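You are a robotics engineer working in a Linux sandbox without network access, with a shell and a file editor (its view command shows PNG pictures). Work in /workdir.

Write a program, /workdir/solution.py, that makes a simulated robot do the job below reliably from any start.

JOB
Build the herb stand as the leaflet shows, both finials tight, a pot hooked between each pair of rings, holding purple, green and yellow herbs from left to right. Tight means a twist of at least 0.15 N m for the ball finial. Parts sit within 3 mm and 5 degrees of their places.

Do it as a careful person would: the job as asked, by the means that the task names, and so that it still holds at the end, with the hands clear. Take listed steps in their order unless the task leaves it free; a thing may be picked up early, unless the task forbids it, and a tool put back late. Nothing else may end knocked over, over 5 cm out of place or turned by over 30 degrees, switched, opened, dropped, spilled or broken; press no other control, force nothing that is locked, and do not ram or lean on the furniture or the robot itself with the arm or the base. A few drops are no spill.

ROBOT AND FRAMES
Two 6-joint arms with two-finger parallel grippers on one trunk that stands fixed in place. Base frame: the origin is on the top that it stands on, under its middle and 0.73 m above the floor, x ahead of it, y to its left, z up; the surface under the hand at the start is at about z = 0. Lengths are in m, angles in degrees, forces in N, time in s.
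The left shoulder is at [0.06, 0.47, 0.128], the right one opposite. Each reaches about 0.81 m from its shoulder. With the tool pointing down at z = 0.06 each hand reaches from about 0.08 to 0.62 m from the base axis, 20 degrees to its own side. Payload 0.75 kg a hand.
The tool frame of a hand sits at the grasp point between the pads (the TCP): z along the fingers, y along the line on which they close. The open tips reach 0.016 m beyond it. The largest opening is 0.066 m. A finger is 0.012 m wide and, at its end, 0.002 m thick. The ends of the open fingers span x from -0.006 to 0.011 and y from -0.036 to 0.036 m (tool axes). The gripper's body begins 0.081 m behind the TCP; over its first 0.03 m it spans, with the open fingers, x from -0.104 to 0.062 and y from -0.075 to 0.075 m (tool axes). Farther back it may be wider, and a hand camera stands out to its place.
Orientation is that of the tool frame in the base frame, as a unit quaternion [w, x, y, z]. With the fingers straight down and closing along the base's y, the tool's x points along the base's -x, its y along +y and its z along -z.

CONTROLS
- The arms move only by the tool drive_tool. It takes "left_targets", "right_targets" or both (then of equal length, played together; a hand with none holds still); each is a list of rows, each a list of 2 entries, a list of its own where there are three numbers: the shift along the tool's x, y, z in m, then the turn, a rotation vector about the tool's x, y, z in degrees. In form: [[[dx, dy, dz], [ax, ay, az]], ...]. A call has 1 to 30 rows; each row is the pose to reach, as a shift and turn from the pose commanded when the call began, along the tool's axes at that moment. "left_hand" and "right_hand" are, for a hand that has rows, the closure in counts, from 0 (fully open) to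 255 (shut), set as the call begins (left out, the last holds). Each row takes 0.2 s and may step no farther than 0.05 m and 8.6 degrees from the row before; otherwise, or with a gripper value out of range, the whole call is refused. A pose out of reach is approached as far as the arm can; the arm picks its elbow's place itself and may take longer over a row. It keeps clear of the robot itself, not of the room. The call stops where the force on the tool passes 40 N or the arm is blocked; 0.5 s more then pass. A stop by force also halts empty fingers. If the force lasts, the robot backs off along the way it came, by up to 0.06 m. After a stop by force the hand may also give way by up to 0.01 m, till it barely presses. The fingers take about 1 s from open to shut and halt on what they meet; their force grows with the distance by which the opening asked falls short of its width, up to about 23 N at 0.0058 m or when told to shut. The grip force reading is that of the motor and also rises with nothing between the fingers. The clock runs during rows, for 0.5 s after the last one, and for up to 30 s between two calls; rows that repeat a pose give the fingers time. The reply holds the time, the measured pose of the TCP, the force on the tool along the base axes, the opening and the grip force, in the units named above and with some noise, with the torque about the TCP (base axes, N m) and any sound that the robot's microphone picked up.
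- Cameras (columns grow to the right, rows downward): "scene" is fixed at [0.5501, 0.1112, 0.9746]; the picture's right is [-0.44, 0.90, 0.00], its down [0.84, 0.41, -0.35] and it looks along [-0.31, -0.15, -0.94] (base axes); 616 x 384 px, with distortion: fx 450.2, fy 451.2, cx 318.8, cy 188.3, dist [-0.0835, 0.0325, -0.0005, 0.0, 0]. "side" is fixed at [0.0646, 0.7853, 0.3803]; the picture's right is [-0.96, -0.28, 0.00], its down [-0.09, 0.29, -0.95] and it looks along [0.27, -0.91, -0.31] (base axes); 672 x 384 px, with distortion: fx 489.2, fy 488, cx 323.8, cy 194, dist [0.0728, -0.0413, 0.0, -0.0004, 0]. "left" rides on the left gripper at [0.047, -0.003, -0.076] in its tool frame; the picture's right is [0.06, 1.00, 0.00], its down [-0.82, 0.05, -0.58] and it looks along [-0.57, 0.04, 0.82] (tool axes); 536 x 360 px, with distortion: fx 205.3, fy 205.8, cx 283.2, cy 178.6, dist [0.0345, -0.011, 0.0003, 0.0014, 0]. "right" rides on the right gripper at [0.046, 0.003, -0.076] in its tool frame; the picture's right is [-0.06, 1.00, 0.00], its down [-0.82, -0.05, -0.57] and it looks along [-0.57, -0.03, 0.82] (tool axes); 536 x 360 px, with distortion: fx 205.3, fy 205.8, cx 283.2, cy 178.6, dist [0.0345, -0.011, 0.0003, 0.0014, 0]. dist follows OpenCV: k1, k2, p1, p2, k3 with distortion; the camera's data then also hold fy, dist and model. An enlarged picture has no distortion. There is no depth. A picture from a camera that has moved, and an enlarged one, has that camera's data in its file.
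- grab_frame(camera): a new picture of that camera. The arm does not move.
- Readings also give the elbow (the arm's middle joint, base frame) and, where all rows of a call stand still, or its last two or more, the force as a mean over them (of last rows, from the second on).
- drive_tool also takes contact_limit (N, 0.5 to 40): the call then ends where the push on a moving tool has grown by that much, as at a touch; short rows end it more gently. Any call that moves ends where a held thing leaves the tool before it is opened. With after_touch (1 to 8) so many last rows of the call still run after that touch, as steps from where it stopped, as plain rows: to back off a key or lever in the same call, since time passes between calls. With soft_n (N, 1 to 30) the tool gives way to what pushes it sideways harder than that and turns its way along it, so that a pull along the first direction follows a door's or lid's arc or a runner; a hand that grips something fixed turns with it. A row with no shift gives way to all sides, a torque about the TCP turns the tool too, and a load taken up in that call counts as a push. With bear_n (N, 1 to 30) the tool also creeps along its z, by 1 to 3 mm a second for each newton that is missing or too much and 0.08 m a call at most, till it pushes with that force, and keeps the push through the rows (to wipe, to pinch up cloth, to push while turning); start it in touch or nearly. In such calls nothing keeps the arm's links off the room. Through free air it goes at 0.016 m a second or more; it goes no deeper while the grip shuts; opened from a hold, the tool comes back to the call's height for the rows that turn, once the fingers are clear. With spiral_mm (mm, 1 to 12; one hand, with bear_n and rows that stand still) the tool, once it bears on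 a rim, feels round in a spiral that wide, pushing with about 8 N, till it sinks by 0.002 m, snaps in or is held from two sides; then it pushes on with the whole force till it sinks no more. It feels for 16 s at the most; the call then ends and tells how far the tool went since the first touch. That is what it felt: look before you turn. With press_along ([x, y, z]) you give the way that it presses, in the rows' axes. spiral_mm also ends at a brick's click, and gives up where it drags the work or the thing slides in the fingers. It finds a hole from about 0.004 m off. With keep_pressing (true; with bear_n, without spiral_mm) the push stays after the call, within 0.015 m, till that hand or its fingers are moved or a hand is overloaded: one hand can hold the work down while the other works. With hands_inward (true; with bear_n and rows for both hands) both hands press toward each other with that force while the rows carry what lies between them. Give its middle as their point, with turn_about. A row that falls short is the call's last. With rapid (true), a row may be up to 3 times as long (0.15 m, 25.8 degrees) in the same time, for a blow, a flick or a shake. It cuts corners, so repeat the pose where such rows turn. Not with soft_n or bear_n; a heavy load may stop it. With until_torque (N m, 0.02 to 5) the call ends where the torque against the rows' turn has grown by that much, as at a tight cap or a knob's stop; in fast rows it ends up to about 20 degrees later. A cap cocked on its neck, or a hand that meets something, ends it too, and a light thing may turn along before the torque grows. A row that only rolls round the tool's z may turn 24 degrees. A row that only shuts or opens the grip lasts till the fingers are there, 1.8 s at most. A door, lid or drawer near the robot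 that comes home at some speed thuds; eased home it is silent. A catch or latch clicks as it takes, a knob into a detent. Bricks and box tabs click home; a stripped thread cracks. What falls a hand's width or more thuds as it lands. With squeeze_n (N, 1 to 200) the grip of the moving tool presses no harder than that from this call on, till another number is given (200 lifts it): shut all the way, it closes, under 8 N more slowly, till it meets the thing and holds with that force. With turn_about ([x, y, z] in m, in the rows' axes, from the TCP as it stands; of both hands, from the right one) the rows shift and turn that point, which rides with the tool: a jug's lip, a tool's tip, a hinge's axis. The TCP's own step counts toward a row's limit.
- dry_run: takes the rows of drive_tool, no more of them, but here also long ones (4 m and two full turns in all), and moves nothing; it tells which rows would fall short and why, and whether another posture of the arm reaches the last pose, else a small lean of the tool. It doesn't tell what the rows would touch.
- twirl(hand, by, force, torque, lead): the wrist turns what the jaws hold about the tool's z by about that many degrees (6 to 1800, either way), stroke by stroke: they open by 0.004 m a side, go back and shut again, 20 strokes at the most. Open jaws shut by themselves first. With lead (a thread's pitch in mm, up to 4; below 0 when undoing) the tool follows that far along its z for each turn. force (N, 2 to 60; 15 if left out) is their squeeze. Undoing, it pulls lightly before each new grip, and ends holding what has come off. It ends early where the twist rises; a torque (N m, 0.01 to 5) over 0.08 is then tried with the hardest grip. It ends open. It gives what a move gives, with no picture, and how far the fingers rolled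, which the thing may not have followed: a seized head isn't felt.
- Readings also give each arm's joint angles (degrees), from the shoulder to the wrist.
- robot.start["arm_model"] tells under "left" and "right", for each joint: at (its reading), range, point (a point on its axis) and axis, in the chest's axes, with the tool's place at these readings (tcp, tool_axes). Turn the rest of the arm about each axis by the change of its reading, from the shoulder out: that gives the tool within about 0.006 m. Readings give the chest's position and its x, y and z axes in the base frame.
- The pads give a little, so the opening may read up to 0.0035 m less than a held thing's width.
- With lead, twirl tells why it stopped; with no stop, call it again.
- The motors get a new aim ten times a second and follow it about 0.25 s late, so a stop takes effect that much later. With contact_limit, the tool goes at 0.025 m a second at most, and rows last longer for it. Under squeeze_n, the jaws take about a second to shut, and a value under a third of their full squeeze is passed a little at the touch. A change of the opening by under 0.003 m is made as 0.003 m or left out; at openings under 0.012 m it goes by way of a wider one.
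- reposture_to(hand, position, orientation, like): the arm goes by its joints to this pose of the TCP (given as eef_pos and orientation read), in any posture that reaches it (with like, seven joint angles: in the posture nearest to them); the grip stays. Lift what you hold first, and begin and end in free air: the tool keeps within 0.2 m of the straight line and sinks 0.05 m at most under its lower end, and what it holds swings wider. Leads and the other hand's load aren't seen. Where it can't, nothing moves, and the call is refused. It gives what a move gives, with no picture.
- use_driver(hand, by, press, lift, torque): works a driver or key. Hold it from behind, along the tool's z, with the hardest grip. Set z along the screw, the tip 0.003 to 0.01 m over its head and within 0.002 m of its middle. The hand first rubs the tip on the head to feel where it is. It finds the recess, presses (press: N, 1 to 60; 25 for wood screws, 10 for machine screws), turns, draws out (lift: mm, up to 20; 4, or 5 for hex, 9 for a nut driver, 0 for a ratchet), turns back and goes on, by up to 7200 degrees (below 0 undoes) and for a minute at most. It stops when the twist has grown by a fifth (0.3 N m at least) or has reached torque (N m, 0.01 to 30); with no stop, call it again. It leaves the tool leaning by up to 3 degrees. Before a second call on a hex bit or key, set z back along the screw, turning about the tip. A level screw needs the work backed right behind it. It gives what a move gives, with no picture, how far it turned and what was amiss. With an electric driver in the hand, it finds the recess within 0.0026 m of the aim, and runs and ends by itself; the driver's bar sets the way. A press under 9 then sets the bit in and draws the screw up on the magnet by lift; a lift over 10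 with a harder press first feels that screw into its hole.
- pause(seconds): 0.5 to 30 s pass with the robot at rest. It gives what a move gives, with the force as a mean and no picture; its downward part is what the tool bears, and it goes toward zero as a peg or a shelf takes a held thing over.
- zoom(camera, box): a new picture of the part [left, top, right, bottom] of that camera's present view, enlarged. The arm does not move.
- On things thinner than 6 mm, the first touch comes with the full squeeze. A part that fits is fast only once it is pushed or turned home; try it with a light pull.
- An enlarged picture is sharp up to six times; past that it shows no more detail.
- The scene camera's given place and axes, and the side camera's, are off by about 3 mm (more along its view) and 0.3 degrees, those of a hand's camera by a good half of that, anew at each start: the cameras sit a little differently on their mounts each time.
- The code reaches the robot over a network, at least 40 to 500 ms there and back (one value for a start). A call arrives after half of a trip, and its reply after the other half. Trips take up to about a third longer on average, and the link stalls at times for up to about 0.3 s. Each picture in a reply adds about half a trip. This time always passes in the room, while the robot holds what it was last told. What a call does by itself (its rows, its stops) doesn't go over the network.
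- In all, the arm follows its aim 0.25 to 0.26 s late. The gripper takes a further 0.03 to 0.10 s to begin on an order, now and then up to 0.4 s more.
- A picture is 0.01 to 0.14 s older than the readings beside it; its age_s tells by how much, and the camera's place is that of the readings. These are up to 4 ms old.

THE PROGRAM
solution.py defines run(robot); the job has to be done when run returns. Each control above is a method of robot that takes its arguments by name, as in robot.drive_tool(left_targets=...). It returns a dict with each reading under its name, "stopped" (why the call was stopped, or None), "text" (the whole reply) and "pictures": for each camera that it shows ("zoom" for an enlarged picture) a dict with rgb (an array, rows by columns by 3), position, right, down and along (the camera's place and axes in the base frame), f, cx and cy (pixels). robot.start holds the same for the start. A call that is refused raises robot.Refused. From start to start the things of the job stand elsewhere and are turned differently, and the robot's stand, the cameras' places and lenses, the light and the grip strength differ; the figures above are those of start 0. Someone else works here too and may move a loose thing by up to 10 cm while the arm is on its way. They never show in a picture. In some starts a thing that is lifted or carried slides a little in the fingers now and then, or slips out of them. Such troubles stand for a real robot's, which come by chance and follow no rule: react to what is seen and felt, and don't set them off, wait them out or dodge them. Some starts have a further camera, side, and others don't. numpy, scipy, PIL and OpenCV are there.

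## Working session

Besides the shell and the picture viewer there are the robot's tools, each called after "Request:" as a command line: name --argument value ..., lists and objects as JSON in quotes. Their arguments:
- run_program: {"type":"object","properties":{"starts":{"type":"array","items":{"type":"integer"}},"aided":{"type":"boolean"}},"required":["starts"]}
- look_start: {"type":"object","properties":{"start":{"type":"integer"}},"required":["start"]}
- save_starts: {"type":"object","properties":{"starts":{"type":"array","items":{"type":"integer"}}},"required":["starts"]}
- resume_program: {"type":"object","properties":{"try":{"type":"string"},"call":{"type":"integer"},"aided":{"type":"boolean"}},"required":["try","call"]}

Start 0 reads:
t: 0.0
left_eef_pos: [0.3235, 0.1398, 0.2237]
left_orientation: [-0.005, 0.003, 1.0, 0.006]
left_ft_force: [-0.2, -0.4, -0.3]
left_torque: [0.0, 0.01, -0.02]
left_finger_gap: 0.066
left_finger_force: 0.0
left_joint angles: [51.4, 13.2, 0.0, 73.6, 0.0, 94.2, 51.1]
left_elbow: [0.139, 0.3712, 0.407]
right_eef_pos: [0.3185, -0.151, 0.2242]
right_orientation: [-0.004, -0.003, 1.0, -0.006]
right_ft_force: [-0.2, 0.4, 0.4]
right_torque: [0.02, 0.01, -0.02]
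right_finger_gap: 0.066
right_finger_force: 0.1
right_joint angles: [51.0, 10.6, 0.0, 77.1, 0.0, 93.2, 50.6]
right_elbow: [0.1321, -0.3822, 0.4122]
chest position: [-0.0, -0.0, 0.1279]
chest axes: [[1.0, 0.0004, 0.0], [-0.0004, 1.0, 0.0], [0.0, 0.0, 1.0]]
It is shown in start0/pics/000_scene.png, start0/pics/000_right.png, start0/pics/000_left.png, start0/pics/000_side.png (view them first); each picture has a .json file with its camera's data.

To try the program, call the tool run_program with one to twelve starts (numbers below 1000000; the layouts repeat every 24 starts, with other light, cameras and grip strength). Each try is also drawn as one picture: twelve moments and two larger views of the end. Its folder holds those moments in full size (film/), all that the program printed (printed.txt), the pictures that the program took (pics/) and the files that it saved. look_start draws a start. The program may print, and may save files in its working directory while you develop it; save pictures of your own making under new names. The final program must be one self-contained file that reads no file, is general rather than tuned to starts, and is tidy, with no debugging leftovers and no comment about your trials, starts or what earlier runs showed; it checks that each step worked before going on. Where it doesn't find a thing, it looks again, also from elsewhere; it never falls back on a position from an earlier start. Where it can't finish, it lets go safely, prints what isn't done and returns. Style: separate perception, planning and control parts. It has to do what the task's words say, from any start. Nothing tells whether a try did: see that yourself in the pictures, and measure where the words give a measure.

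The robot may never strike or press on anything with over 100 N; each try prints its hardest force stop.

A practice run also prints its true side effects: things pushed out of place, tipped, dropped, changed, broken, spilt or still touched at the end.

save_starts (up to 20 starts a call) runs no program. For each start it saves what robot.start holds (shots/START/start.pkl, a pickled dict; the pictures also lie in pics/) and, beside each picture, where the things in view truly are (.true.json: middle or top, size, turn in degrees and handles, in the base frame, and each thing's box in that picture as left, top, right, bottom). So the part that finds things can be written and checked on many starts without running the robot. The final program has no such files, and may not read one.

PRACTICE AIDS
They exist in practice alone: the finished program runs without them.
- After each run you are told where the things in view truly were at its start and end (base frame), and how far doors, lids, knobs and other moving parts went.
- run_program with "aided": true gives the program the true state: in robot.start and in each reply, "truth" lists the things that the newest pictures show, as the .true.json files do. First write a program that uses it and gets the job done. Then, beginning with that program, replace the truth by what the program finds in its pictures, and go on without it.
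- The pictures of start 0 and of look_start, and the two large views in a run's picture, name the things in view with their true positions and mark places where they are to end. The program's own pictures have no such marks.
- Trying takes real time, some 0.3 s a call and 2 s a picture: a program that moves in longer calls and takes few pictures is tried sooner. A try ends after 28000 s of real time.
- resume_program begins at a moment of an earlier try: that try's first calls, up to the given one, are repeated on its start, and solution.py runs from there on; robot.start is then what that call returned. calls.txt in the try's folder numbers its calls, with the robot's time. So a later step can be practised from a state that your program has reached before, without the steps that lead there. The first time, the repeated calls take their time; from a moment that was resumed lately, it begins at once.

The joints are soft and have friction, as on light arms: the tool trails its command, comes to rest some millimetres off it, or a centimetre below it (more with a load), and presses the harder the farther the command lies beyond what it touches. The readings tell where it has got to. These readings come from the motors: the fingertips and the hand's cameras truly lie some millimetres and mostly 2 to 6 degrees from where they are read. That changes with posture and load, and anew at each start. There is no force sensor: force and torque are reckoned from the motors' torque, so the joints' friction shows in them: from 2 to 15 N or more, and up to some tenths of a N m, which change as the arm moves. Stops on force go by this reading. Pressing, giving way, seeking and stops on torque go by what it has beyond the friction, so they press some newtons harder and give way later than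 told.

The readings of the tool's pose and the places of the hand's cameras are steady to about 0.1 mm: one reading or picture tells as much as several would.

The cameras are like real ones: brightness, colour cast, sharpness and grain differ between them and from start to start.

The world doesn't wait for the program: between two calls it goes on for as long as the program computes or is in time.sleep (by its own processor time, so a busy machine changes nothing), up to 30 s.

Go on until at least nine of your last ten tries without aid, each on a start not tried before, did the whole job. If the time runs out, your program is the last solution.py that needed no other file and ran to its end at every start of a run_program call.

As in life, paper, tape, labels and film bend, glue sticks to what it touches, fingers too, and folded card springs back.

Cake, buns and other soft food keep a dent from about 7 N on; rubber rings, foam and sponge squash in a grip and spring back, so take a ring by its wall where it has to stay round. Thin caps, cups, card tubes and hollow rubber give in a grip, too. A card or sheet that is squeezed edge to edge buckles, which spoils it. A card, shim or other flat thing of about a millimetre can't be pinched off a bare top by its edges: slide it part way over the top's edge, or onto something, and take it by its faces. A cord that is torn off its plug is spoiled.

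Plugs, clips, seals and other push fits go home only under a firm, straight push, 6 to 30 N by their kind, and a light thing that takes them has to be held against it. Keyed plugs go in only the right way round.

```bash
cd /workdir; ls -laR . | head -50; cat start0/pics/*.json; nproc; free -g; python3 -c "import cv2, scipy, numpy, sys; print(cv2.__version__, scipy.__version__, numpy.__version__, sys.version)"; pip list 2>/dev/null
```

```text
.:
total 16
drwxr-xr-x  4 agent agent 4096 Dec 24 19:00 .
drwxr-xr-x 22 root  root  4096 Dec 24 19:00 ..
drwxr-xr-x  2 agent agent 4096 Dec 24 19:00 pics
drwxr-xr-x  3 agent agent 4096 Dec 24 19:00 start0

./pics:
total 8
drwxr-xr-x 2 agent agent 4096 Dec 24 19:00 .
drwxr-xr-x 4 agent agent 4096 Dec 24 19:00 ..

./start0:
total 12
drwxr-xr-x 3 agent agent 4096 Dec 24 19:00 .
drwxr-xr-x 4 agent agent 4096 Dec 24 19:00 ..
drwxr-xr-x 2 agent agent 4096 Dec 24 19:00 pics

./start0/pics:
total 1276
drwxr-xr-x 2 agent agent   4096 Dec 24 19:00 .
drwxr-xr-x 3 agent agent   4096 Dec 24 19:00 ..
-rw-r--r-- 1 agent agent    275 Jan  1  1970 000_left.json
-rw-r--r-- 1 agent agent 273129 Jan  1  1970 000_left.png
-rw-r--r-- 1 agent agent    276 Jan  1  1970 000_right.json
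-rw-r--r-- 1 agent agent 273397 Jan  1  1970 000_right.png
-rw-r--r-- 1 agent agent    274 Jan  1  1970 000_scene.json
-rw-r--r-- 1 agent agent 360351 Jan  1  1970 000_scene.png
-rw-r--r-- 1 agent agent    270 Jan  1  1970 000_side.json
-rw-r--r-- 1 agent agent 369399 Jan  1  1970 000_side.png
{"position": [0.2776, 0.1363, 0.2997], "right": [-0.0536, 0.9985, 0.0122], "down": [0.8228, 0.0373, 0.5671], "along": [0.5657, 0.0404, -0.8236], "f": 205.3, "cx": 283.2, "cy": 178.6, "fy": 205.8, "dist": [0.0345, -0.011, 0.0003, 0.0014, 0], "model": "radial", "age_s": 0.039}{"position": [0.2728, -0.147, 0.3007], "right": [0.0547, 0.9984, -0.014], "down": [0.8225, -0.0371, 0.5675], "along": [0.5661, -0.0425, -0.8232], "f": 205.3, "cx": 283.2, "cy": 178.6, "fy": 205.8, "dist": [0.0345, -0.011, 0.0003, 0.0014, 0], "model": "radial", "age_s": 0.029}{"position": [0.5501, 0.1112, 0.9746], "right": [-0.4409, 0.8976, 0.0], "down": [0.8411, 0.4132, -0.3489], "along": [-0.3132, -0.1538, -0.9371], "f": 450.2, "cx": 318.8, "cy": 188.3, "fy": 451.2, "dist": [-0.0835, 0.0325, -0.0005, 0.0, 0], "model": "radial", "age_s": 0.035}{"position": [0.0646, 0.7853, 0.3803], "right": [-0.96, -0.28, 0.0], "down": [-0.086, 0.2948, -0.9517], "along": [0.2665, -0.9136, -0.3071], "f": 489.2, "cx": 323.8, "cy": 194.0, "fy": 488.0, "dist": [0.0728, -0.0413, 0.0, -0.0004, 0], "model": "radial", "age_s": 0.041}2
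               total        used        free      shared  buff/cache   available
Mem:               3           0           3           0           0           3
Swap:              0           0           0
4.12.0 1.16.1 2.3.5 3.13.15 (main, Aug  5 2026, 12:25:43) [GCC 15.3.0]
```

View /workdir/start0/pics/000_scene.png

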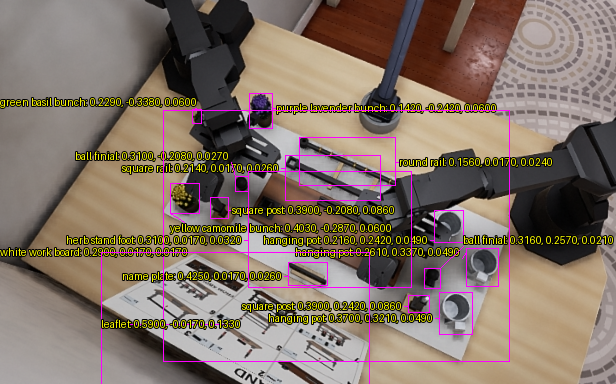

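View /workdir/start0/pics/000_side.png

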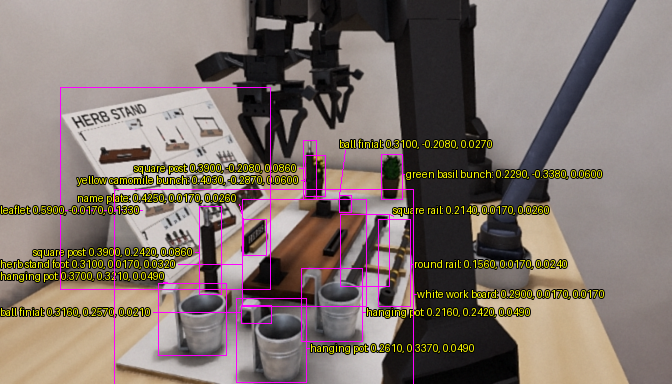

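View /workdir/start0/pics/000_left.png

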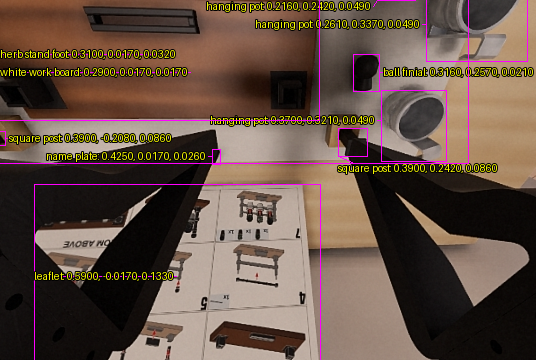

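View /workdir/start0/pics/000_right.png

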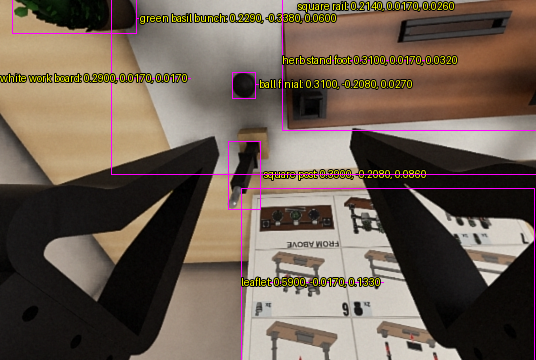

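Request:
save_starts --starts '[0,1,2,3,4,5,6,7,8,9,10,11]'

```text
shots/0: start.pkl, pics/000_scene.true.json, pics/000_right.true.json, pics/000_left.true.json, pics/000_side.true.json
shots/1: start.pkl, pics/000_scene.true.json, pics/000_right.true.json, pics/000_left.true.json, pics/000_side.true.json
shots/2: start.pkl, pics/000_scene.true.json, pics/000_right.true.json, pics/000_left.true.json, pics/000_side.true.json
shots/3: start.pkl, pics/000_scene.true.json, pics/000_right.true.json, pics/000_left.true.json, pics/000_side.true.json
shots/4: start.pkl, pics/000_scene.true.json, pics/000_right.true.json, pics/000_left.true.json, pics/000_side.true.json
shots/5: start.pkl, pics/000_scene.true.json, pics/000_right.true.json, pics/000_left.true.json, pics/000_side.true.json
shots/6: start.pkl, pics/000_scene.true.json, pics/000_right.true.json, pics/000_left.true.json, pics/000_side.true.json
shots/7: start.pkl, pics/000_scene.true.json, pics/000_right.true.json, pics/000_left.true.json, pics/000_side.true.json
shots/8: start.pkl, pics/000_scene.true.json, pics/000_right.true.json, pics/000_left.true.json, pics/000_side.true.json
shots/9: start.pkl, pics/000_scene.true.json, pics/000_right.true.json, pics/000_left.true.json, pics/000_side.true.json
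shots/10: start.pkl, pics/000_scene.true.json, pics/000_right.true.json, pics/000_left.true.json, pics/000_side.true.json
shots/11: start.pkl, pics/000_scene.true.json, pics/000_right.true.json, pics/000_left.true.json, pics/000_side.true.json
```

```bash
cd /workdir; cat > solution.py <<'E'
import numpy as np
from PIL import Image
def run(robot):
    s = robot.start
    print(s.keys())
    print(s['text'])
    print(s['arm_model'])
    print([m for m in dir(robot) if not m.startswith('_')])
    print(s.get('truth'))
    for i,(cam,box) in enumerate([('scene',[100,240,380,384]),('side',[50,80,280,290]),('scene',[260,120,410,220]),('scene',[400,200,520,350]),('side',[150,240,380,384]),('side',[220,130,420,310]),('scene',[150,80,300,240])]):
        try:
            r = robot.zoom(camera=cam, box=box)
            p = r['pictures']['zoom']
            print({k:v for k,v in p.items() if k!='rgb'}, p['rgb'].shape, r['text'])
        except Exception as e:
            print(e)
E
```

```text
(no output)
```

Request:
run_program --starts '[0]' --aided true

```text
start 0: the program ran to its end; ended at 1 s after 7 calls; force stops 0; side effects: none; picture: runs/002_start0/film.png
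truly, at the start (base frame, m): name plate middle [0.425, 0.017, 0.026], turned -90.0 degrees; square post middle [0.39, -0.208, 0.086], turned -90.0 degrees; square rail middle [0.214, 0.017, 0.026], turned -90.0 degrees; hanging pot middle [0.37, 0.321, 0.049], turned -69.0 degrees; round rail middle [0.156, 0.017, 0.024], turned -90.0 degrees; purple lavender bunch middle [0.142, -0.242, 0.06], turned 77.0 degrees; yellow camomile bunch middle [0.403, -0.287, 0.06], turned -136.0 degrees; hanging pot middle [0.261, 0.337, 0.049], turned -90.0 degrees; green basil bunch middle [0.229, -0.338, 0.06], turned -76.0 degrees; square post middle [0.39, 0.242, 0.086], turned -90.0 degrees; hanging pot middle [0.216, 0.242, 0.049], turned -90.0 degrees; ball finial middle [0.316, 0.257, 0.021], turned 81.0 degrees; ball finial middle [0.31, -0.208, 0.027], turned -90.0 degrees; herb stand foot middle [0.31, 0.017, 0.032], turned -90.0 degrees; white work board middle [0.29, 0.017, 0.017], turned -90.0 degrees; leaflet middle [0.59, -0.017, 0.133], turned -90.0 degrees
truly, at the end (base frame, m): name plate middle [0.425, 0.017, 0.026], turned -90.0 degrees; square post middle [0.39, -0.208, 0.086], turned -90.0 degrees; square rail middle [0.214, 0.017, 0.026], turned -90.0 degrees; hanging pot middle [0.37, 0.321, 0.049], turned -69.0 degrees; round rail middle [0.156, 0.017, 0.024], turned -90.0 degrees; purple lavender bunch middle [0.142, -0.242, 0.06], turned 77.0 degrees; yellow camomile bunch middle [0.403, -0.287, 0.06], turned -136.0 degrees; hanging pot middle [0.261, 0.337, 0.049], turned -90.0 degrees; green basil bunch middle [0.229, -0.338, 0.06], turned -76.0 degrees; square post middle [0.39, 0.242, 0.086], turned -90.0 degrees; hanging pot middle [0.216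, 0.242, 0.049], turned -90.0 degrees; ball finial middle [0.316, 0.257, 0.021], turned 81.0 degrees; ball finial middle [0.31, -0.208, 0.027], turned -90.0 degrees; herb stand foot middle [0.31, 0.017, 0.032], turned -90.0 degrees; white work board middle [0.29, 0.017, 0.017], turned -90.0 degrees; leaflet middle [0.59, -0.017, 0.133], turned -90.0 degrees
oot_top_z': [0.008, 0.045]}, {'name': 'herb stand foot', 'centre': [0.31, 0.017, 0.032], 'size': [0.35, 0.12, 0.048], 'yaw': -90.0, 'tilt': 0, 'foot_top_z': [0.008, 0.056]}, {'name': 'white work board', 'centre': [0.29, 0.017, 0.017], 'size': [0.72, 0.31, 0.033], 'yaw': -90.0, 'tilt': 0, 'foot_top_z': [0.0, 0.033]}, {'name': 'leaflet', 'centre': [0.59, -0.017, 0.133], 'size': [0.42, 0.193, 0.265], 'yaw': -90.0, 'tilt': 0, 'foot_top_z': [0.0, 0.265]}]
{'position': array([0.5501, 0.1112, 0.9746]), 'right': array([-0.4409,  0.8976,  0.    ]), 'down': array([ 0.8411,  0.4132, -0.3489]), 'along': array([-0.3132, -0.1538, -0.9371]), 'f': 962.3, 'cx': 482.8, 'cy': -61.4, 'age_s': 0.035} (385, 616, 3) 2.14 times; it has an f, cx and cy of its own
{'position': array([0.0646, 0.7853, 0.3803]), 'right': array([-0.96, -0.28,  0.  ]), 'down': array([-0.086 ,  0.2948, -0.9517]), 'along': array([ 0.2665, -0.9136, -0.3071]), 'f': 895.9, 'cx': 621.9, 'cy': 208.3, 'age_s': 0.035} (384, 672, 3) 1.83 times; it has an f, cx and cy of its own
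{'position': array([0.5501, 0.1112, 0.9746]), 'right': array([-0.4409,  0.8976,  0.    ]), 'down': array([ 0.8411,  0.4132, -0.3489]), 'along': array([-0.3132, -0.1538, -0.9371]), 'f': 1729.6, 'cx': 245.1, 'cy': 262.9, 'age_s': 0.022} (385, 616, 3) 3.84 times; it has an f, cx and cy of its own
{'position': array([0.5501, 0.1112, 0.9746]), 'right': array([-0.4409,  0.8976,  0.    ]), 'down': array([ 0.8411,  0.4132, -0.3489]), 'along': array([-0.3132, -0.1538, -0.9371]), 'f': 1126.4, 'cx': -52.2, 'cy': -29.5, 'age_s': 0.026} (385, 616, 3) 2.50 times; it has an f, cx and cy of its own
{'position': array([0.0646, 0.7853, 0.3803]), 'right': array([-0.96, -0.28,  0.  ]), 'down': array([-0.086 ,  0.2948, -0.9517]), 'along': array([ 0.2665, -0.9136, -0.3071]), 'f': 1315.4, 'cx': 492.0, 'cy': -123.0, 'age_s': 0.035} (384, 672, 3) 2.69 times; it has an f, cx and cy of its own
{'position': array([0.0646, 0.7853, 0.3803]), 'right': array([-0.96, -0.28,  0.  ]), 'down': array([-0.086 ,  0.2948, -0.9517]), 'along': array([ 0.2665, -0.9136, -0.3071]), 'f': 1044.2, 'cx': 343.8, 'cy': 136.7, 'age_s': 0.029} (384, 672, 3) 2.13 times; it has an f, cx and cy of its own
{'position': array([0.5501, 0.1112, 0.9746]), 'right': array([-0.4409,  0.8976,  0.    ]), 'down': array([ 0.8411,  0.4132, -0.3489]), 'along': array([-0.3132, -0.1538, -0.9371]), 'f': 1070.1, 'cx': 534.0, 'cy': 260.7, 'age_s': 0.05} (385, 616, 3) 2.38 times; it has an f, cx and cy of its own
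```

```bash
cd /workdir; ls -R runs | head -60; cat runs/002_start0/printed.txt | cut -c1-6000; cat shots/0/pics/000_scene.true.json
```

```text
runs:
002_start0

runs/002_start0:
calls.txt
film
film.png
pics
printed.txt
solution.py

runs/002_start0/film:
00_0s.png
01_0s.png
02_0s.png
03_0s.png
04_0s.png
05_0s.png
06_1s.png
07_1s.png
08_1s.png
09_1s.png
10_1s.png
11_1s.png

runs/002_start0/pics:
000_left.json
000_left.png
000_right.json
000_right.png
000_scene.json
000_scene.png
000_side.json
000_side.png
001_zoom.json
001_zoom.png
002_zoom.json
002_zoom.png
003_zoom.json
003_zoom.png
004_zoom.json
004_zoom.png
005_zoom.json
005_zoom.png
006_zoom.json
006_zoom.png
007_zoom.json
007_zoom.png
dict_keys(['stopped', 'text', 't', 'left_eef_pos', 'left_orientation', 'left_ft_force', 'left_torque', 'left_finger_gap', 'left_finger_force', 'left_joint angles', 'left_elbow', 'right_eef_pos', 'right_orientation', 'right_ft_force', 'right_torque', 'right_finger_gap', 'right_finger_force', 'right_joint angles', 'right_elbow', 'chest position', 'chest axes', 'truth', 'pictures', 'arm_model'])
t: 0.0
left_eef_pos: [0.3235, 0.1398, 0.2237]
left_orientation: [-0.005, 0.003, 1.0, 0.006]
left_ft_force: [-0.2, -0.4, -0.3]
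left_torque: [0.0, 0.01, -0.02]
left_finger_gap: 0.066
left_finger_force: 0.0
left_joint angles: [51.4, 13.2, 0.0, 73.6, 0.0, 94.2, 51.1]
left_elbow: [0.139, 0.3712, 0.407]
right_eef_pos: [0.3185, -0.151, 0.2242]
right_orientation: [-0.004, -0.003, 1.0, -0.006]
right_ft_force: [-0.2, 0.4, 0.4]
right_torque: [0.02, 0.01, -0.02]
right_finger_gap: 0.066
right_finger_force: 0.1
right_joint angles: [51.0, 10.6, 0.0, 77.1, 0.0, 93.2, 50.6]
right_elbow: [0.1321, -0.3822, 0.4122]
chest position: [-0.0, -0.0, 0.1279]
chest axes: [[1.0, 0.0004, 0.0], [-0.0004, 1.0, 0.0], [0.0, 0.0, 1.0]]
{'left': {'at': [51.42, 13.16, 0.0, 73.64, 0.01, 94.15, 51.07], 'range': [[-175.0, 175.0], [-104.0, 70.0], [0.0, 0.0], [2.0, 178.0], [-175.0, 175.0], [-105.0, 126.0], [-175.0, 175.0]], 'point': [[0.06, 0.47, -0.048], [0.06, 0.47, 0.0], [0.06, 0.47, 0.0], [0.1387, 0.3713, 0.2786], [0.2633, 0.2152, 0.2898], [0.3255, 0.1371, 0.2954], [0.3244, 0.1385, 0.1906]], 'axis': [[0.0, 0.0, -1.0], [0.7818, 0.6236, 0.0], [0.0, 0.0, 0.0], [0.7818, 0.6236, 0.0], [-0.6226, 0.7806, -0.0559], [0.7818, 0.6236, -0.0001], [0.0104, -0.0129, 0.9999]], 'slides': [False, False, False, False, False, False, False], 'tcp': [0.3235, 0.1397, 0.0956], 'tool_axes': [[-0.9999, 0.0053, 0.0097], [0.0054, 0.9999, 0.0128], [-0.0096, 0.0129, -0.9999]]}, 'right': {'at': [50.99, 10.61, 0.0, 77.11, -0.01, 93.19, 50.59], 'range': [[-175.0, 175.0], [-104.0, 70.0], [0.0, 0.0], [2.0, 178.0], [-175.0, 175.0], [-105.0, 126.0], [-175.0, 175.0]], 'point': [[0.06, -0.47, -0.048], [0.06, -0.47, 0.0], [0.06, -0.47, 0.0], [0.1316, -0.3816, 0.2839], [0.2574, -0.2263, 0.2919], [0.3203, -0.1487, 0.2959], [0.3193, -0.15, 0.1911]], 'axis': [[0.0, 0.0, 1.0], [-0.777, 0.6295, 0.0], [0.0, 0.0, 0.0], [-0.777, 0.6295, 0.0], [0.629, 0.7764, 0.0397], [-0.777, 0.6295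, -0.0001], [-0.0099, -0.0124, -0.9999]], 'slides': [False, False, False, False, False, False, False], 'tcp': [0.3184, -0.1512, 0.0961], 'tool_axes': [[-0.9999, -0.0061, 0.0092], [-0.0062, 0.9999, -0.0124], [-0.0091, -0.0124, -0.9999]]}}
['Refused', 'start']
[{'name': 'name plate', 'centre': [0.425, 0.017, 0.026], 'size': [0.086, 0.006, 0.036], 'yaw': -90.0, 'tilt': 0, 'foot_top_z': [0.008, 0.044]}, {'name': 'square post', 'centre': [0.39, -0.208, 0.086], 'size': [0.022, 0.022, 0.156], 'yaw': -90.0, 'tilt': 0, 'foot_top_z': [0.008, 0.164]}, {'name': 'square rail', 'centre': [0.214, 0.017, 0.026], 'size': [0.314, 0.024, 0.016], 'yaw': -90.0, 'tilt': 0, 'foot_top_z': [0.018, 0.034]}, {'name': 'hanging pot', 'centre': [0.37, 0.321, 0.049], 'size': [0.056, 0.078, 0.082], 'yaw': -69.0, 'tilt': 0, 'foot_top_z': [0.008, 0.09]}, {'name': 'round rail', 'centre': [0.156, 0.017, 0.024], 'size': [0.312, 0.022, 0.016], 'yaw': -90.0, 'tilt': 11, 'foot_top_z': [0.014, 0.034]}, {'name': 'purple lavender bunch', 'centre': [0.142, -0.242, 0.06], 'size': [0.045, 0.045, 0.103], 'yaw': 77.0, 'tilt': 0, 'foot_top_z': [0.008, 0.111]}, {'name': 'yellow camomile bunch', 'centre': [0.403, -0.287, 0.06], 'size': [0.045, 0.045, 0.103], 'yaw': -136.0, 'tilt': 0, 'foot_top_z': [0.008, 0.111]}, {'name': 'hanging pot', 'centre': [0.261, 0.337, 0.049], 'size': [0.056, 0.078, 0.082], 'yaw': -90.0, 'tilt': 0, 'foot_top_z': [0.008, 0.09]}, {'name': 'green basil bunch', 'centre': [0.229, -0.338, 0.06], 'size': [0.045, 0.045, 0.103], 'yaw': -76.0, 'tilt': 0, 'foot_top_z': [0.008, 0.111]}, {'name': 'square post', 'centre': [0.39, 0.242, 0.086], 'size': [0.022, 0.022, 0.156], 'yaw': -90.0, 'tilt': 0, 'foot_top_z': [0.008, 0.164]}, {'name': 'hanging pot', 'centre': [0.216, 0.242, 0.049], 'size': [0.056, 0.078,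 0.082], 'yaw': -90.0, 'tilt': 0, 'foot_top_z': [0.008, 0.09]}, {'name': 'ball finial', 'centre': [0.316, 0.257, 0.021], 'size': [0.028, 0.028, 0.037], 'yaw': 81.0, 'tilt': 87, 'foot_top_z': [0.004, 0.039]}, {'name': 'ball finial', 'centre': [0.31, -0.208, 0.027], 'size': [0.028, 0.028, 0.037], 'yaw': -90.0, 'tilt': 0, 'foot_top_z': [0.008, 0.045]}, {'name': 'herb stand foot', 'centre': [0.31, 0.017, 0.032], 'size': [0.35, 0.12, 0.048], 'yaw': -90.0, 'tilt': 0, 'foot_top_z': [0.008, 0.056]}, {'name': 'white work board', 'centre': [0.29, 0.017, 0.017], 'size': [0.72, 0.31, 0.033], 'yaw': -90.0, 'tilt': 0, 'foot_top_z': [0.0, 0.033]}, {'name': 'leaflet', 'centre': [0.59, -0.017, 0.133], 'size': [0.42, 0.193, 0.265], 'yaw': -90.0, 'tilt': 0, 'foot_top_z': [0.0, 0.265]}]
{'position': array([0.5501, 0.1112, 0.9746]), 'right': array([-0.4409,  0.8976,  0.    ]), 'down': array([ 0.8411,  0.4132, -0.3489]), 'along': array([-0.3132, -0.1538, -0.9371]), 'f': 962.3, 'cx': 482.8, 'cy': -61.4, 'age_s': 0.035} (385, 616, 3) 2.14 times; it has an f, cx and cy of its own
{'position': array([0.0646, 0.7853, 0.3803]), 'right': array([-0.96, -0.28,  0.  ]), 'down': array([-0.086 ,  0.2948, -0.9517]), 'along': array([ 0.2665, -0.9136, -0.3071]), 'f': 895.9, 'cx': 621.9, 'cy': 208.3, 'age_s': 0.035} (384, 672, 3) 1.83 times; it has an f, cx and cy of its own
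{'position': array([0.5501, 0.1112, 0.9746]), 'right': array([-0.4409,  0.8976,  0.    ]), 'down': array([ 0.8411,  0.4132, -0.3489]), 'along': array([-0.3132, -0.1538, -0.9371]), 'f': 1729.6, 'cx': 245.1, 'cy': 262.9, 'age_s': 0.022} (385, 616, 3) 3.84 times; it has an f, cx and cy of its own
{'position': array([0.5501, 0.1112, 0.9746]), 'right': array([-0.4409,  0.8976,  0.    ]), 'down': array([ 0.8411,  0.4132, -0.3489]), 'along': array([-0.3132, -0.1538, -0.9371]), 'f': 1126.4, 'cx': -52.2, 'cy': -29.5, 'age_s': 0.026} (385, 616, 3) 2.50 times; it has an f, cx and cy of its own
{'position': array([0.0646, 0.7853, 0.3803]), 'right': array([-0.96, -0.28,  0.  ]), 'down': array([-0.086 ,  0.2948, -0.9517]), 'along': array([ 0.2665, -0.9136, -0.3071]), 'f': 1315.4, 'cx': 492.0, 'cy': -123.0, 'age_s': 0.035} (384, 672, 3) 2.69 times; it has an f, cx and cy of its own
{'position': array([0.0646, 0.7853, 0.3803]), 'right': array([-0.96, -0.28,  0.  ]), 'down': array([-0.086 ,  0.2948, -0.9517]), 'along': array([ 0.2665, -0.9136, -0.3071]), 'f': 1044.2, 'cx': 343.8, 'cy': 136.7, 'age_s': 0.029} (384, 672, 3) 2.13 times; it has an f, cx and cy of its own
{'position': array([0.5501, 0.1112, 0.9746]), 'right': array([-0.4409,  0.8976,  0.    ]), 'down': array([ 0.8411,  0.4132, -0.3489]), 'along': array([-0.3132, -0.1538, -0.9371]), 'f': 1070.1, 'cx': 534.0, 'cy': 260.7, 'age_s': 0.05} (385, 616, 3) 2.38 times; it has an f, cx and cy of its own
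{"time_s": 0.0, "things": [{"name": "name plate", "centre": [0.425, 0.017, 0.026], "size": [0.086, 0.006, 0.036], "yaw": -90.0, "tilt": 0, "foot_top_z": [0.008, 0.044], "box": [288, 262, 327, 285]}, {"name": "square post", "centre": [0.39, -0.208, 0.086], "size": [0.022, 0.022, 0.156], "yaw": -90.0, "tilt": 0, "foot_top_z": [0.008, 0.164], "box": [210, 197, 228, 218]}, {"name": "square rail", "centre": [0.214, 0.017, 0.026], "size": [0.314, 0.024, 0.016], "yaw": -90.0, "tilt": 0, "foot_top_z": [0.018, 0.034], "box": [285, 155, 380, 200]}, {"name": "hanging pot", "centre": [0.37, 0.321, 0.049], "size": [0.056, 0.078, 0.082], "yaw": -69.0, "tilt": 0, "foot_top_z": [0.008, 0.09], "box": [439, 292, 472, 334]}, {"name": "round rail", "centre": [0.156, 0.017, 0.024], "size": [0.312, 0.022, 0.016], "yaw": -90.0, "tilt": 11, "foot_top_z": [0.014, 0.034], "box": [299, 137, 395, 185]}, {"name": "purple lavender bunch", "centre": [0.142, -0.242, 0.06], "size": [0.045, 0.045, 0.103], "yaw": 77.0, "tilt": 0, "foot_top_z": [0.008, 0.111], "box": [249, 93, 272, 128]}, {"name": "yellow camomile bunch", "centre": [0.403, -0.287, 0.06], "size": [0.045, 0.045, 0.103], "yaw": -136.0, "tilt": 0, "foot_top_z": [0.008, 0.111], "box": [170, 183, 199, 213]}, {"name": "hanging pot", "centre": [0.261, 0.337, 0.049], "size": [0.056, 0.078, 0.082], "yaw": -90.0, "tilt": 0, "foot_top_z": [0.008, 0.09], "box": [466, 248, 498, 286]}, {"name": "green basil bunch", "centre": [0.229, -0.338, 0.06], "size": [0.045, 0.045, 0.103], "yaw": -76.0, "tilt": 0, "foot_top_z": [0.008, 0.111], "box": [192, 109, 201, 123]}, {"name": "square post", "centre": [0.39, 0.242, 0.086], "size": [0.022, 0.022, 0.156], "yaw": -90.0, "tilt": 0, "foot_top_z": [0.008, 0.164], "box": [408, 295, 429, 312]}, {"name": "hanging pot",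 "centre": [0.216, 0.242, 0.049], "size": [0.056, 0.078, 0.082], "yaw": -90.0, "tilt": 0, "foot_top_z": [0.008, 0.09], "box": [434, 210, 463, 242]}, {"name": "ball finial", "centre": [0.316, 0.257, 0.021], "size": [0.028, 0.028, 0.037], "yaw": 81.0, "tilt": 87, "foot_top_z": [0.004, 0.039], "box": [424, 268, 440, 288]}, {"name": "ball finial", "centre": [0.31, -0.208, 0.027], "size": [0.028, 0.028, 0.037], "yaw": -90.0, "tilt": 0, "foot_top_z": [0.008, 0.045], "box": [235, 176, 248, 191]}, {"name": "herb stand foot", "centre": [0.31, 0.017, 0.032], "size": [0.35, 0.12, 0.048], "yaw": -90.0, "tilt": 0, "foot_top_z": [0.008, 0.056], "box": [248, 171, 411, 287]}, {"name": "white work board", "centre": [0.29, 0.017, 0.017], "size": [0.72, 0.31, 0.033], "yaw": -90.0, "tilt": 0, "foot_top_z": [0.0, 0.033], "box": [163, 110, 509, 361]}, {"name": "leaflet", "centre": [0.59, -0.017, 0.133], "size": [0.42, 0.193, 0.265], "yaw": -90.0, "tilt": 0, "foot_top_z": [0.0, 0.265], "box": [101, 252, 369, 394]}]}
```

View /workdir/runs/002_start0/pics/001_zoom.png

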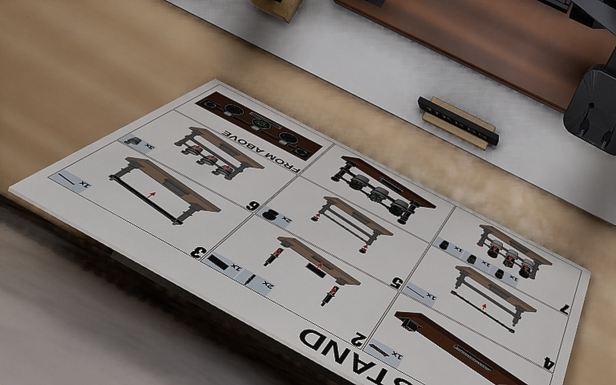

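View /workdir/runs/002_start0/pics/002_zoom.png

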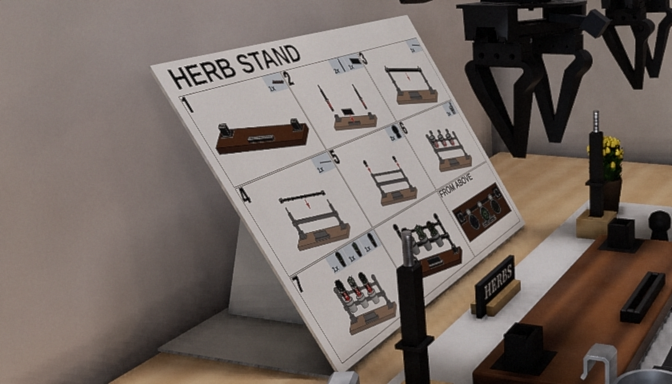

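View /workdir/runs/002_start0/film.png

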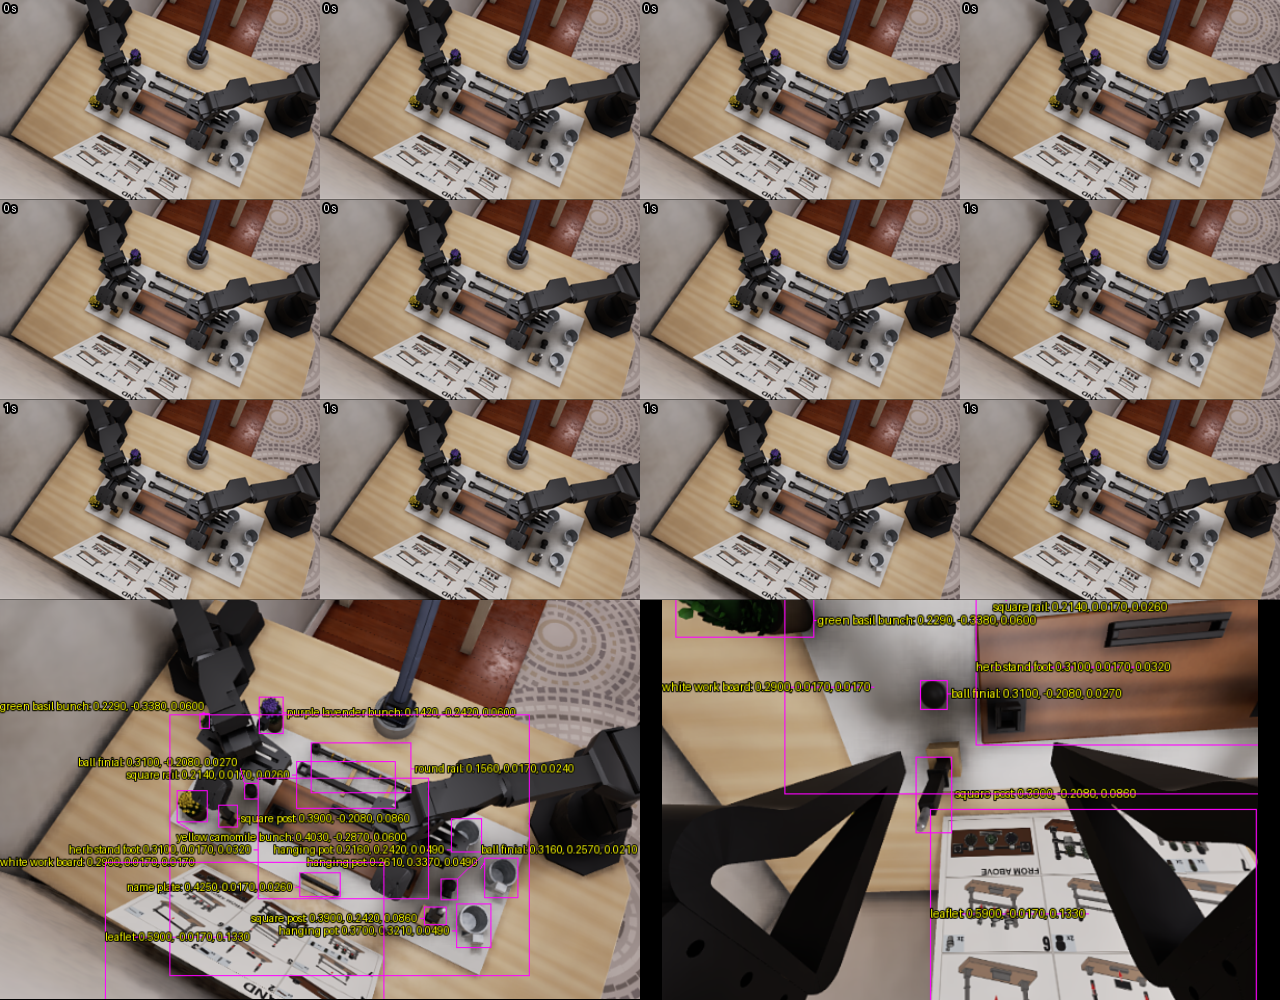

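```bash
cd /workdir; cat > mont.py <<'E'
import sys
from PIL import Image, ImageDraw
def mont(files, out, cols=2, scale=1.0, label=True):
    ims=[Image.open(f).convert('RGB') for f in files]
    ims=[im.resize((int(im.width*scale),int(im.height*scale)),Image.LANCZOS) for im in ims]
    w=max(i.width for i in ims); h=max(i.height for i in ims)
    rows=(len(ims)+cols-1)//cols
    M=Image.new('RGB',(w*cols,h*rows))
    d=ImageDraw.Draw(M)
    for k,im in enumerate(ims):
        M.paste(im,((k%cols)*w,(k//cols)*h))
        if label: d.text(((k%cols)*w+3,(k//cols)*h+3),files[k][-32:],fill=(255,0,255))
    M.save(out)
if __name__=='__main__':
    mont(sys.argv[4:],sys.argv[1],int(sys.argv[2]),float(sys.argv[3]))
E
mkdir -p v; python3 mont.py v/m.png 2 1 runs/002_start0/pics/00[3-7]_zoom.png runs/002_start0/pics/000_scene.png
```

```text
(no output)
```

View /workdir/v/m.png

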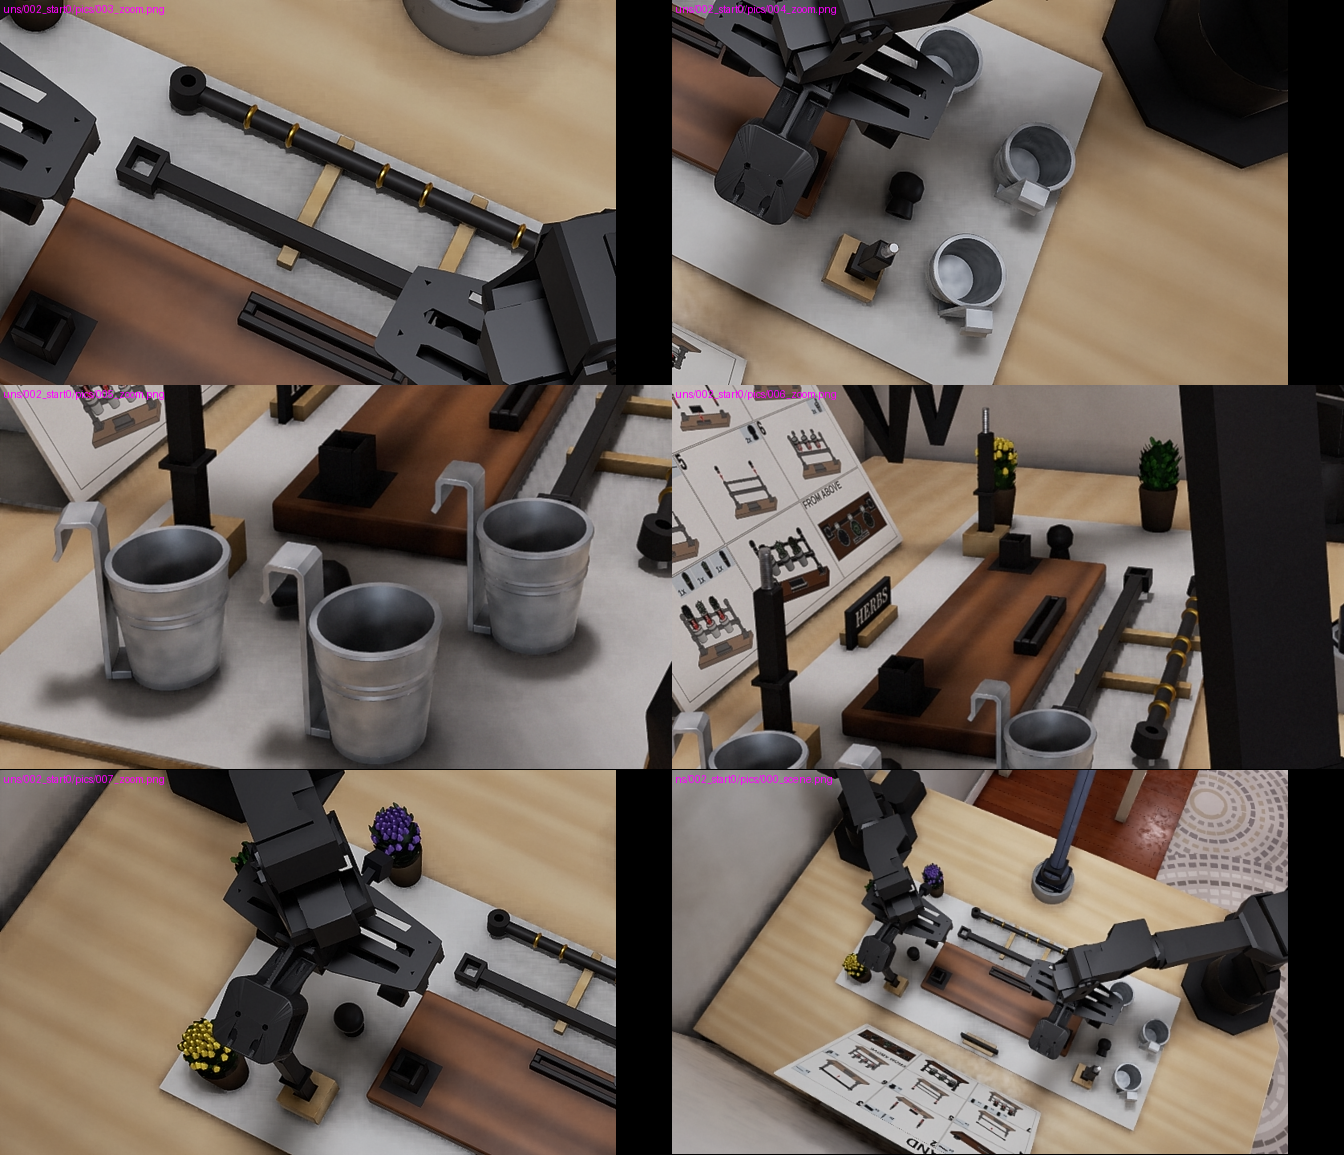

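Request:
save_starts --starts '[24,25,26,27]'

```text
shots/24: start.pkl, pics/000_scene.true.json, pics/000_right.true.json, pics/000_left.true.json, pics/000_side.true.json
shots/25: start.pkl, pics/000_scene.true.json, pics/000_right.true.json, pics/000_left.true.json, pics/000_side.true.json
shots/26: start.pkl, pics/000_scene.true.json, pics/000_right.true.json, pics/000_left.true.json, pics/000_side.true.json
shots/27: start.pkl, pics/000_scene.true.json, pics/000_right.true.json, pics/000_left.true.json, pics/000_side.true.json
```

```bash
cd /workdir; ls shots/1/pics; python3 - <<'E'
import pickle, json, numpy as np
from PIL import Image
for s in list(range(12))+[24,25]:
    d=pickle.load(open(f'shots/{s}/start.pkl','rb'))
    print('==',s, list(d['pictures'].keys()), d['left_eef_pos'], d['right_eef_pos'], d['chest position'], d['arm_model']['left']['point'][0])
    for c,p in d['pictures'].items():
        print('   ',c,p['rgb'].shape,np.round(p['position'],3),round(p['f']),np.round(p['along'],2))
    T={}
    for c in d['pictures']:
        for t in json.load(open(f'shots/{s}/pics/000_{c}.true.json'))['things']:
            T[(t['name'],tuple(t['centre']))]=t
    for k in sorted(T):
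        t=T[k]; print('      ',t['name'],t['centre'],t['size'],t['yaw'],t['tilt'])
    if s>2: break
E
```

```text
000_left.json
000_left.png
000_left.true.json
000_right.json
000_right.png
000_right.true.json
000_scene.json
000_scene.png
000_scene.true.json
000_side.json
000_side.png
000_side.true.json
== 0 ['scene', 'right', 'left', 'side'] [0.3235, 0.1398, 0.2237] [0.3185, -0.151, 0.2242] [-0.0, -0.0, 0.1279] [0.06, 0.47, -0.048]
    scene (384, 616, 3) [0.55  0.111 0.975] 450 [-0.31 -0.15 -0.94]
    right (360, 536, 3) [ 0.273 -0.147  0.301] 205 [ 0.57 -0.04 -0.82]
    left (360, 536, 3) [0.278 0.136 0.3  ] 205 [ 0.57  0.04 -0.82]
    side (384, 672, 3) [0.065 0.785 0.38 ] 489 [ 0.27 -0.91 -0.31]
       ball finial [0.31, -0.208, 0.027] [0.028, 0.028, 0.037] -90.0 0
       ball finial [0.316, 0.257, 0.021] [0.028, 0.028, 0.037] 81.0 87
       green basil bunch [0.229, -0.338, 0.06] [0.045, 0.045, 0.103] -76.0 0
       hanging pot [0.216, 0.242, 0.049] [0.056, 0.078, 0.082] -90.0 0
       hanging pot [0.261, 0.337, 0.049] [0.056, 0.078, 0.082] -90.0 0
       hanging pot [0.37, 0.321, 0.049] [0.056, 0.078, 0.082] -69.0 0
       herb stand foot [0.31, 0.017, 0.032] [0.35, 0.12, 0.048] -90.0 0
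       leaflet [0.59, -0.017, 0.133] [0.42, 0.193, 0.265] -90.0 0
       name plate [0.425, 0.017, 0.026] [0.086, 0.006, 0.036] -90.0 0
       purple lavender bunch [0.142, -0.242, 0.06] [0.045, 0.045, 0.103] 77.0 0
       round rail [0.156, 0.017, 0.024] [0.312, 0.022, 0.016] -90.0 11
       square post [0.39, -0.208, 0.086] [0.022, 0.022, 0.156] -90.0 0
       square post [0.39, 0.242, 0.086] [0.022, 0.022, 0.156] -90.0 0
       square rail [0.214, 0.017, 0.026] [0.314, 0.024, 0.016] -90.0 0
       white work board [0.29, 0.017, 0.017] [0.72, 0.31, 0.033] -90.0 0
       yellow camomile bunch [0.403, -0.287, 0.06] [0.045, 0.045, 0.103] -136.0 0
== 1 ['scene', 'right', 'left', 'side'] [0.2758, 0.0838, 0.273] [0.362, -0.2076, 0.2245] [-0.0001, 0.0001, 0.1279] [0.06, 0.47, -0.048]
    scene (384, 616, 3) [-0.089 -0.062  0.999] 490 [ 0.36  0.01 -0.93]
    right (360, 536, 3) [ 0.316 -0.205  0.301] 205 [ 0.57 -0.04 -0.82]
    left (360, 536, 3) [0.23  0.08  0.349] 205 [ 0.57  0.04 -0.82]
    side (384, 672, 3) [-0.214  0.992  0.651] 518 [ 0.39 -0.83 -0.4 ]
       ball finial [0.26, -0.258, 0.027] [0.028, 0.028, 0.037] -90.0 0
       ball finial [0.26, 0.192, 0.027] [0.028, 0.028, 0.037] -90.0 0
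       green basil bunch [0.097, -0.297, 0.06] [0.045, 0.045, 0.103] -82.0 0
       hanging pot [0.166, 0.192, 0.049] [0.056, 0.078, 0.082] -90.0 0
       hanging pot [0.211, 0.287, 0.049] [0.056, 0.078, 0.082] -90.0 0
       hanging pot [0.316, 0.281, 0.049] [0.056, 0.078, 0.082] 31.0 0
       herb stand foot [0.26, -0.033, 0.032] [0.35, 0.12, 0.048] -90.0 0
       leaflet [0.521, 0.057, 0.133] [0.42, 0.193, 0.265] -89.0 0
       name plate [0.375, -0.033, 0.026] [0.086, 0.006, 0.036] -90.0 0
       purple lavender bunch [0.194, -0.376, 0.06] [0.045, 0.045, 0.103] -176.0 0
       round rail [0.106, -0.033, 0.024] [0.312, 0.022, 0.016] -90.0 11
       square post [0.34, -0.258, 0.086] [0.022, 0.022, 0.156] -90.0 0
       square post [0.34, 0.192, 0.086] [0.022, 0.022, 0.156] -90.0 0
       square rail [0.154, -0.06, 0.026] [0.314, 0.024, 0.016] 88.0 0
       white work board [0.24, -0.033, 0.017] [0.72, 0.31, 0.033] -90.0 0
       yellow camomile bunch [0.334, -0.382, 0.06] [0.045, 0.045, 0.103] 61.0 0
== 2 ['scene', 'right', 'left', 'side'] [0.3394, 0.0948, 0.2233] [0.3192, -0.1495, 0.2241] [0.0001, 0.0, 0.128] [0.06, 0.47, -0.048]
    scene (384, 616, 3) [0.131 0.191 1.008] 452 [ 0.18 -0.27 -0.95]
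    right (360, 536, 3) [ 0.274 -0.146  0.301] 205 [ 0.57 -0.04 -0.82]
    left (360, 536, 3) [0.294 0.091 0.3  ] 205 [ 0.57  0.04 -0.82]
    side (384, 672, 3) [0.158 0.765 0.462] 518 [ 0.26 -0.87 -0.42]
       ball finial [0.36, -0.258, 0.027] [0.028, 0.028, 0.037] -90.0 0
       ball finial [0.38, 0.203, 0.021] [0.028, 0.028, 0.037] 5.0 87
       green basil bunch [0.227, -0.385, 0.06] [0.045, 0.045, 0.103] -140.0 0
       hanging pot [0.266, 0.192, 0.049] [0.056, 0.078, 0.082] -90.0 0
       hanging pot [0.319, 0.29, 0.049] [0.056, 0.078, 0.082] -132.0 0
       hanging pot [0.432, 0.298, 0.049] [0.056, 0.078, 0.082] -104.0 0
       herb stand foot [0.36, -0.033, 0.032] [0.35, 0.12, 0.048] -90.0 0
       leaflet [0.631, 0.008, 0.133] [0.42, 0.193, 0.265] -92.0 0
       name plate [0.475, -0.033, 0.026] [0.086, 0.006, 0.036] -90.0 0
       purple lavender bunch [0.452, -0.339, 0.06] [0.045, 0.045, 0.103] 145.0 0
       round rail [0.206, -0.033, 0.024] [0.312, 0.022, 0.016] -90.0 11
       square post [0.44, -0.258, 0.086] [0.022, 0.022, 0.156] -90.0 0
       square post [0.44, 0.192, 0.086] [0.022, 0.022, 0.156] -90.0 0
       square rail [0.264, -0.033, 0.026] [0.314, 0.024, 0.016] -90.0 0
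       white work board [0.34, -0.033, 0.017] [0.72, 0.31, 0.033] -90.0 0
       yellow camomile bunch [0.26, -0.272, 0.06] [0.045, 0.045, 0.103] 80.0 0
== 3 ['scene', 'right', 'left', 'side'] [0.3431, 0.0789, 0.2229] [0.3051, -0.1783, 0.2566] [-0.0, 0.0001, 0.1279] [0.06, 0.47, -0.048]
    scene (384, 616, 3) [0.509 0.347 1.317] 490 [-0.16 -0.29 -0.94]
    right (360, 536, 3) [ 0.26  -0.175  0.333] 205 [ 0.57 -0.04 -0.82]
    left (360, 536, 3) [0.297 0.075 0.299] 205 [ 0.57  0.04 -0.82]
    side (384, 672, 3) [-0.208  1.041  0.459] 518 [ 0.42 -0.87 -0.26]
       ball finial [0.298, -0.275, 0.021] [0.028, 0.028, 0.037] -80.0 87
       ball finial [0.31, 0.192, 0.027] [0.028, 0.028, 0.037] -90.0 0
       green basil bunch [0.137, -0.281, 0.06] [0.045, 0.045, 0.103] 159.0 0
       hanging pot [0.216, 0.192, 0.049] [0.056, 0.078, 0.082] -90.0 0
       hanging pot [0.261, 0.287, 0.049] [0.056, 0.078, 0.082] -90.0 0
       hanging pot [0.376, 0.287, 0.049] [0.056, 0.078, 0.082] -90.0 0
       herb stand foot [0.31, -0.033, 0.032] [0.35, 0.12, 0.048] -90.0 0
       leaflet [0.576, -0.045, 0.133] [0.42, 0.193, 0.265] -93.0 0
       name plate [0.425, -0.033, 0.026] [0.086, 0.006, 0.036] -90.0 0
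       purple lavender bunch [0.145, -0.354, 0.06] [0.045, 0.045, 0.103] -89.0 0
       round rail [0.156, -0.033, 0.024] [0.312, 0.022, 0.016] -90.0 11
       square post [0.39, -0.258, 0.086] [0.022, 0.022, 0.156] -90.0 0
       square post [0.39, 0.192, 0.086] [0.022, 0.022, 0.156] -90.0 0
       square rail [0.214, -0.033, 0.026] [0.314, 0.024, 0.016] -90.0 0
       white work board [0.29, -0.033, 0.017] [0.72, 0.31, 0.033] -90.0 0
       yellow camomile bunch [0.43, -0.357, 0.06] [0.045, 0.045, 0.103] -52.0 0
```

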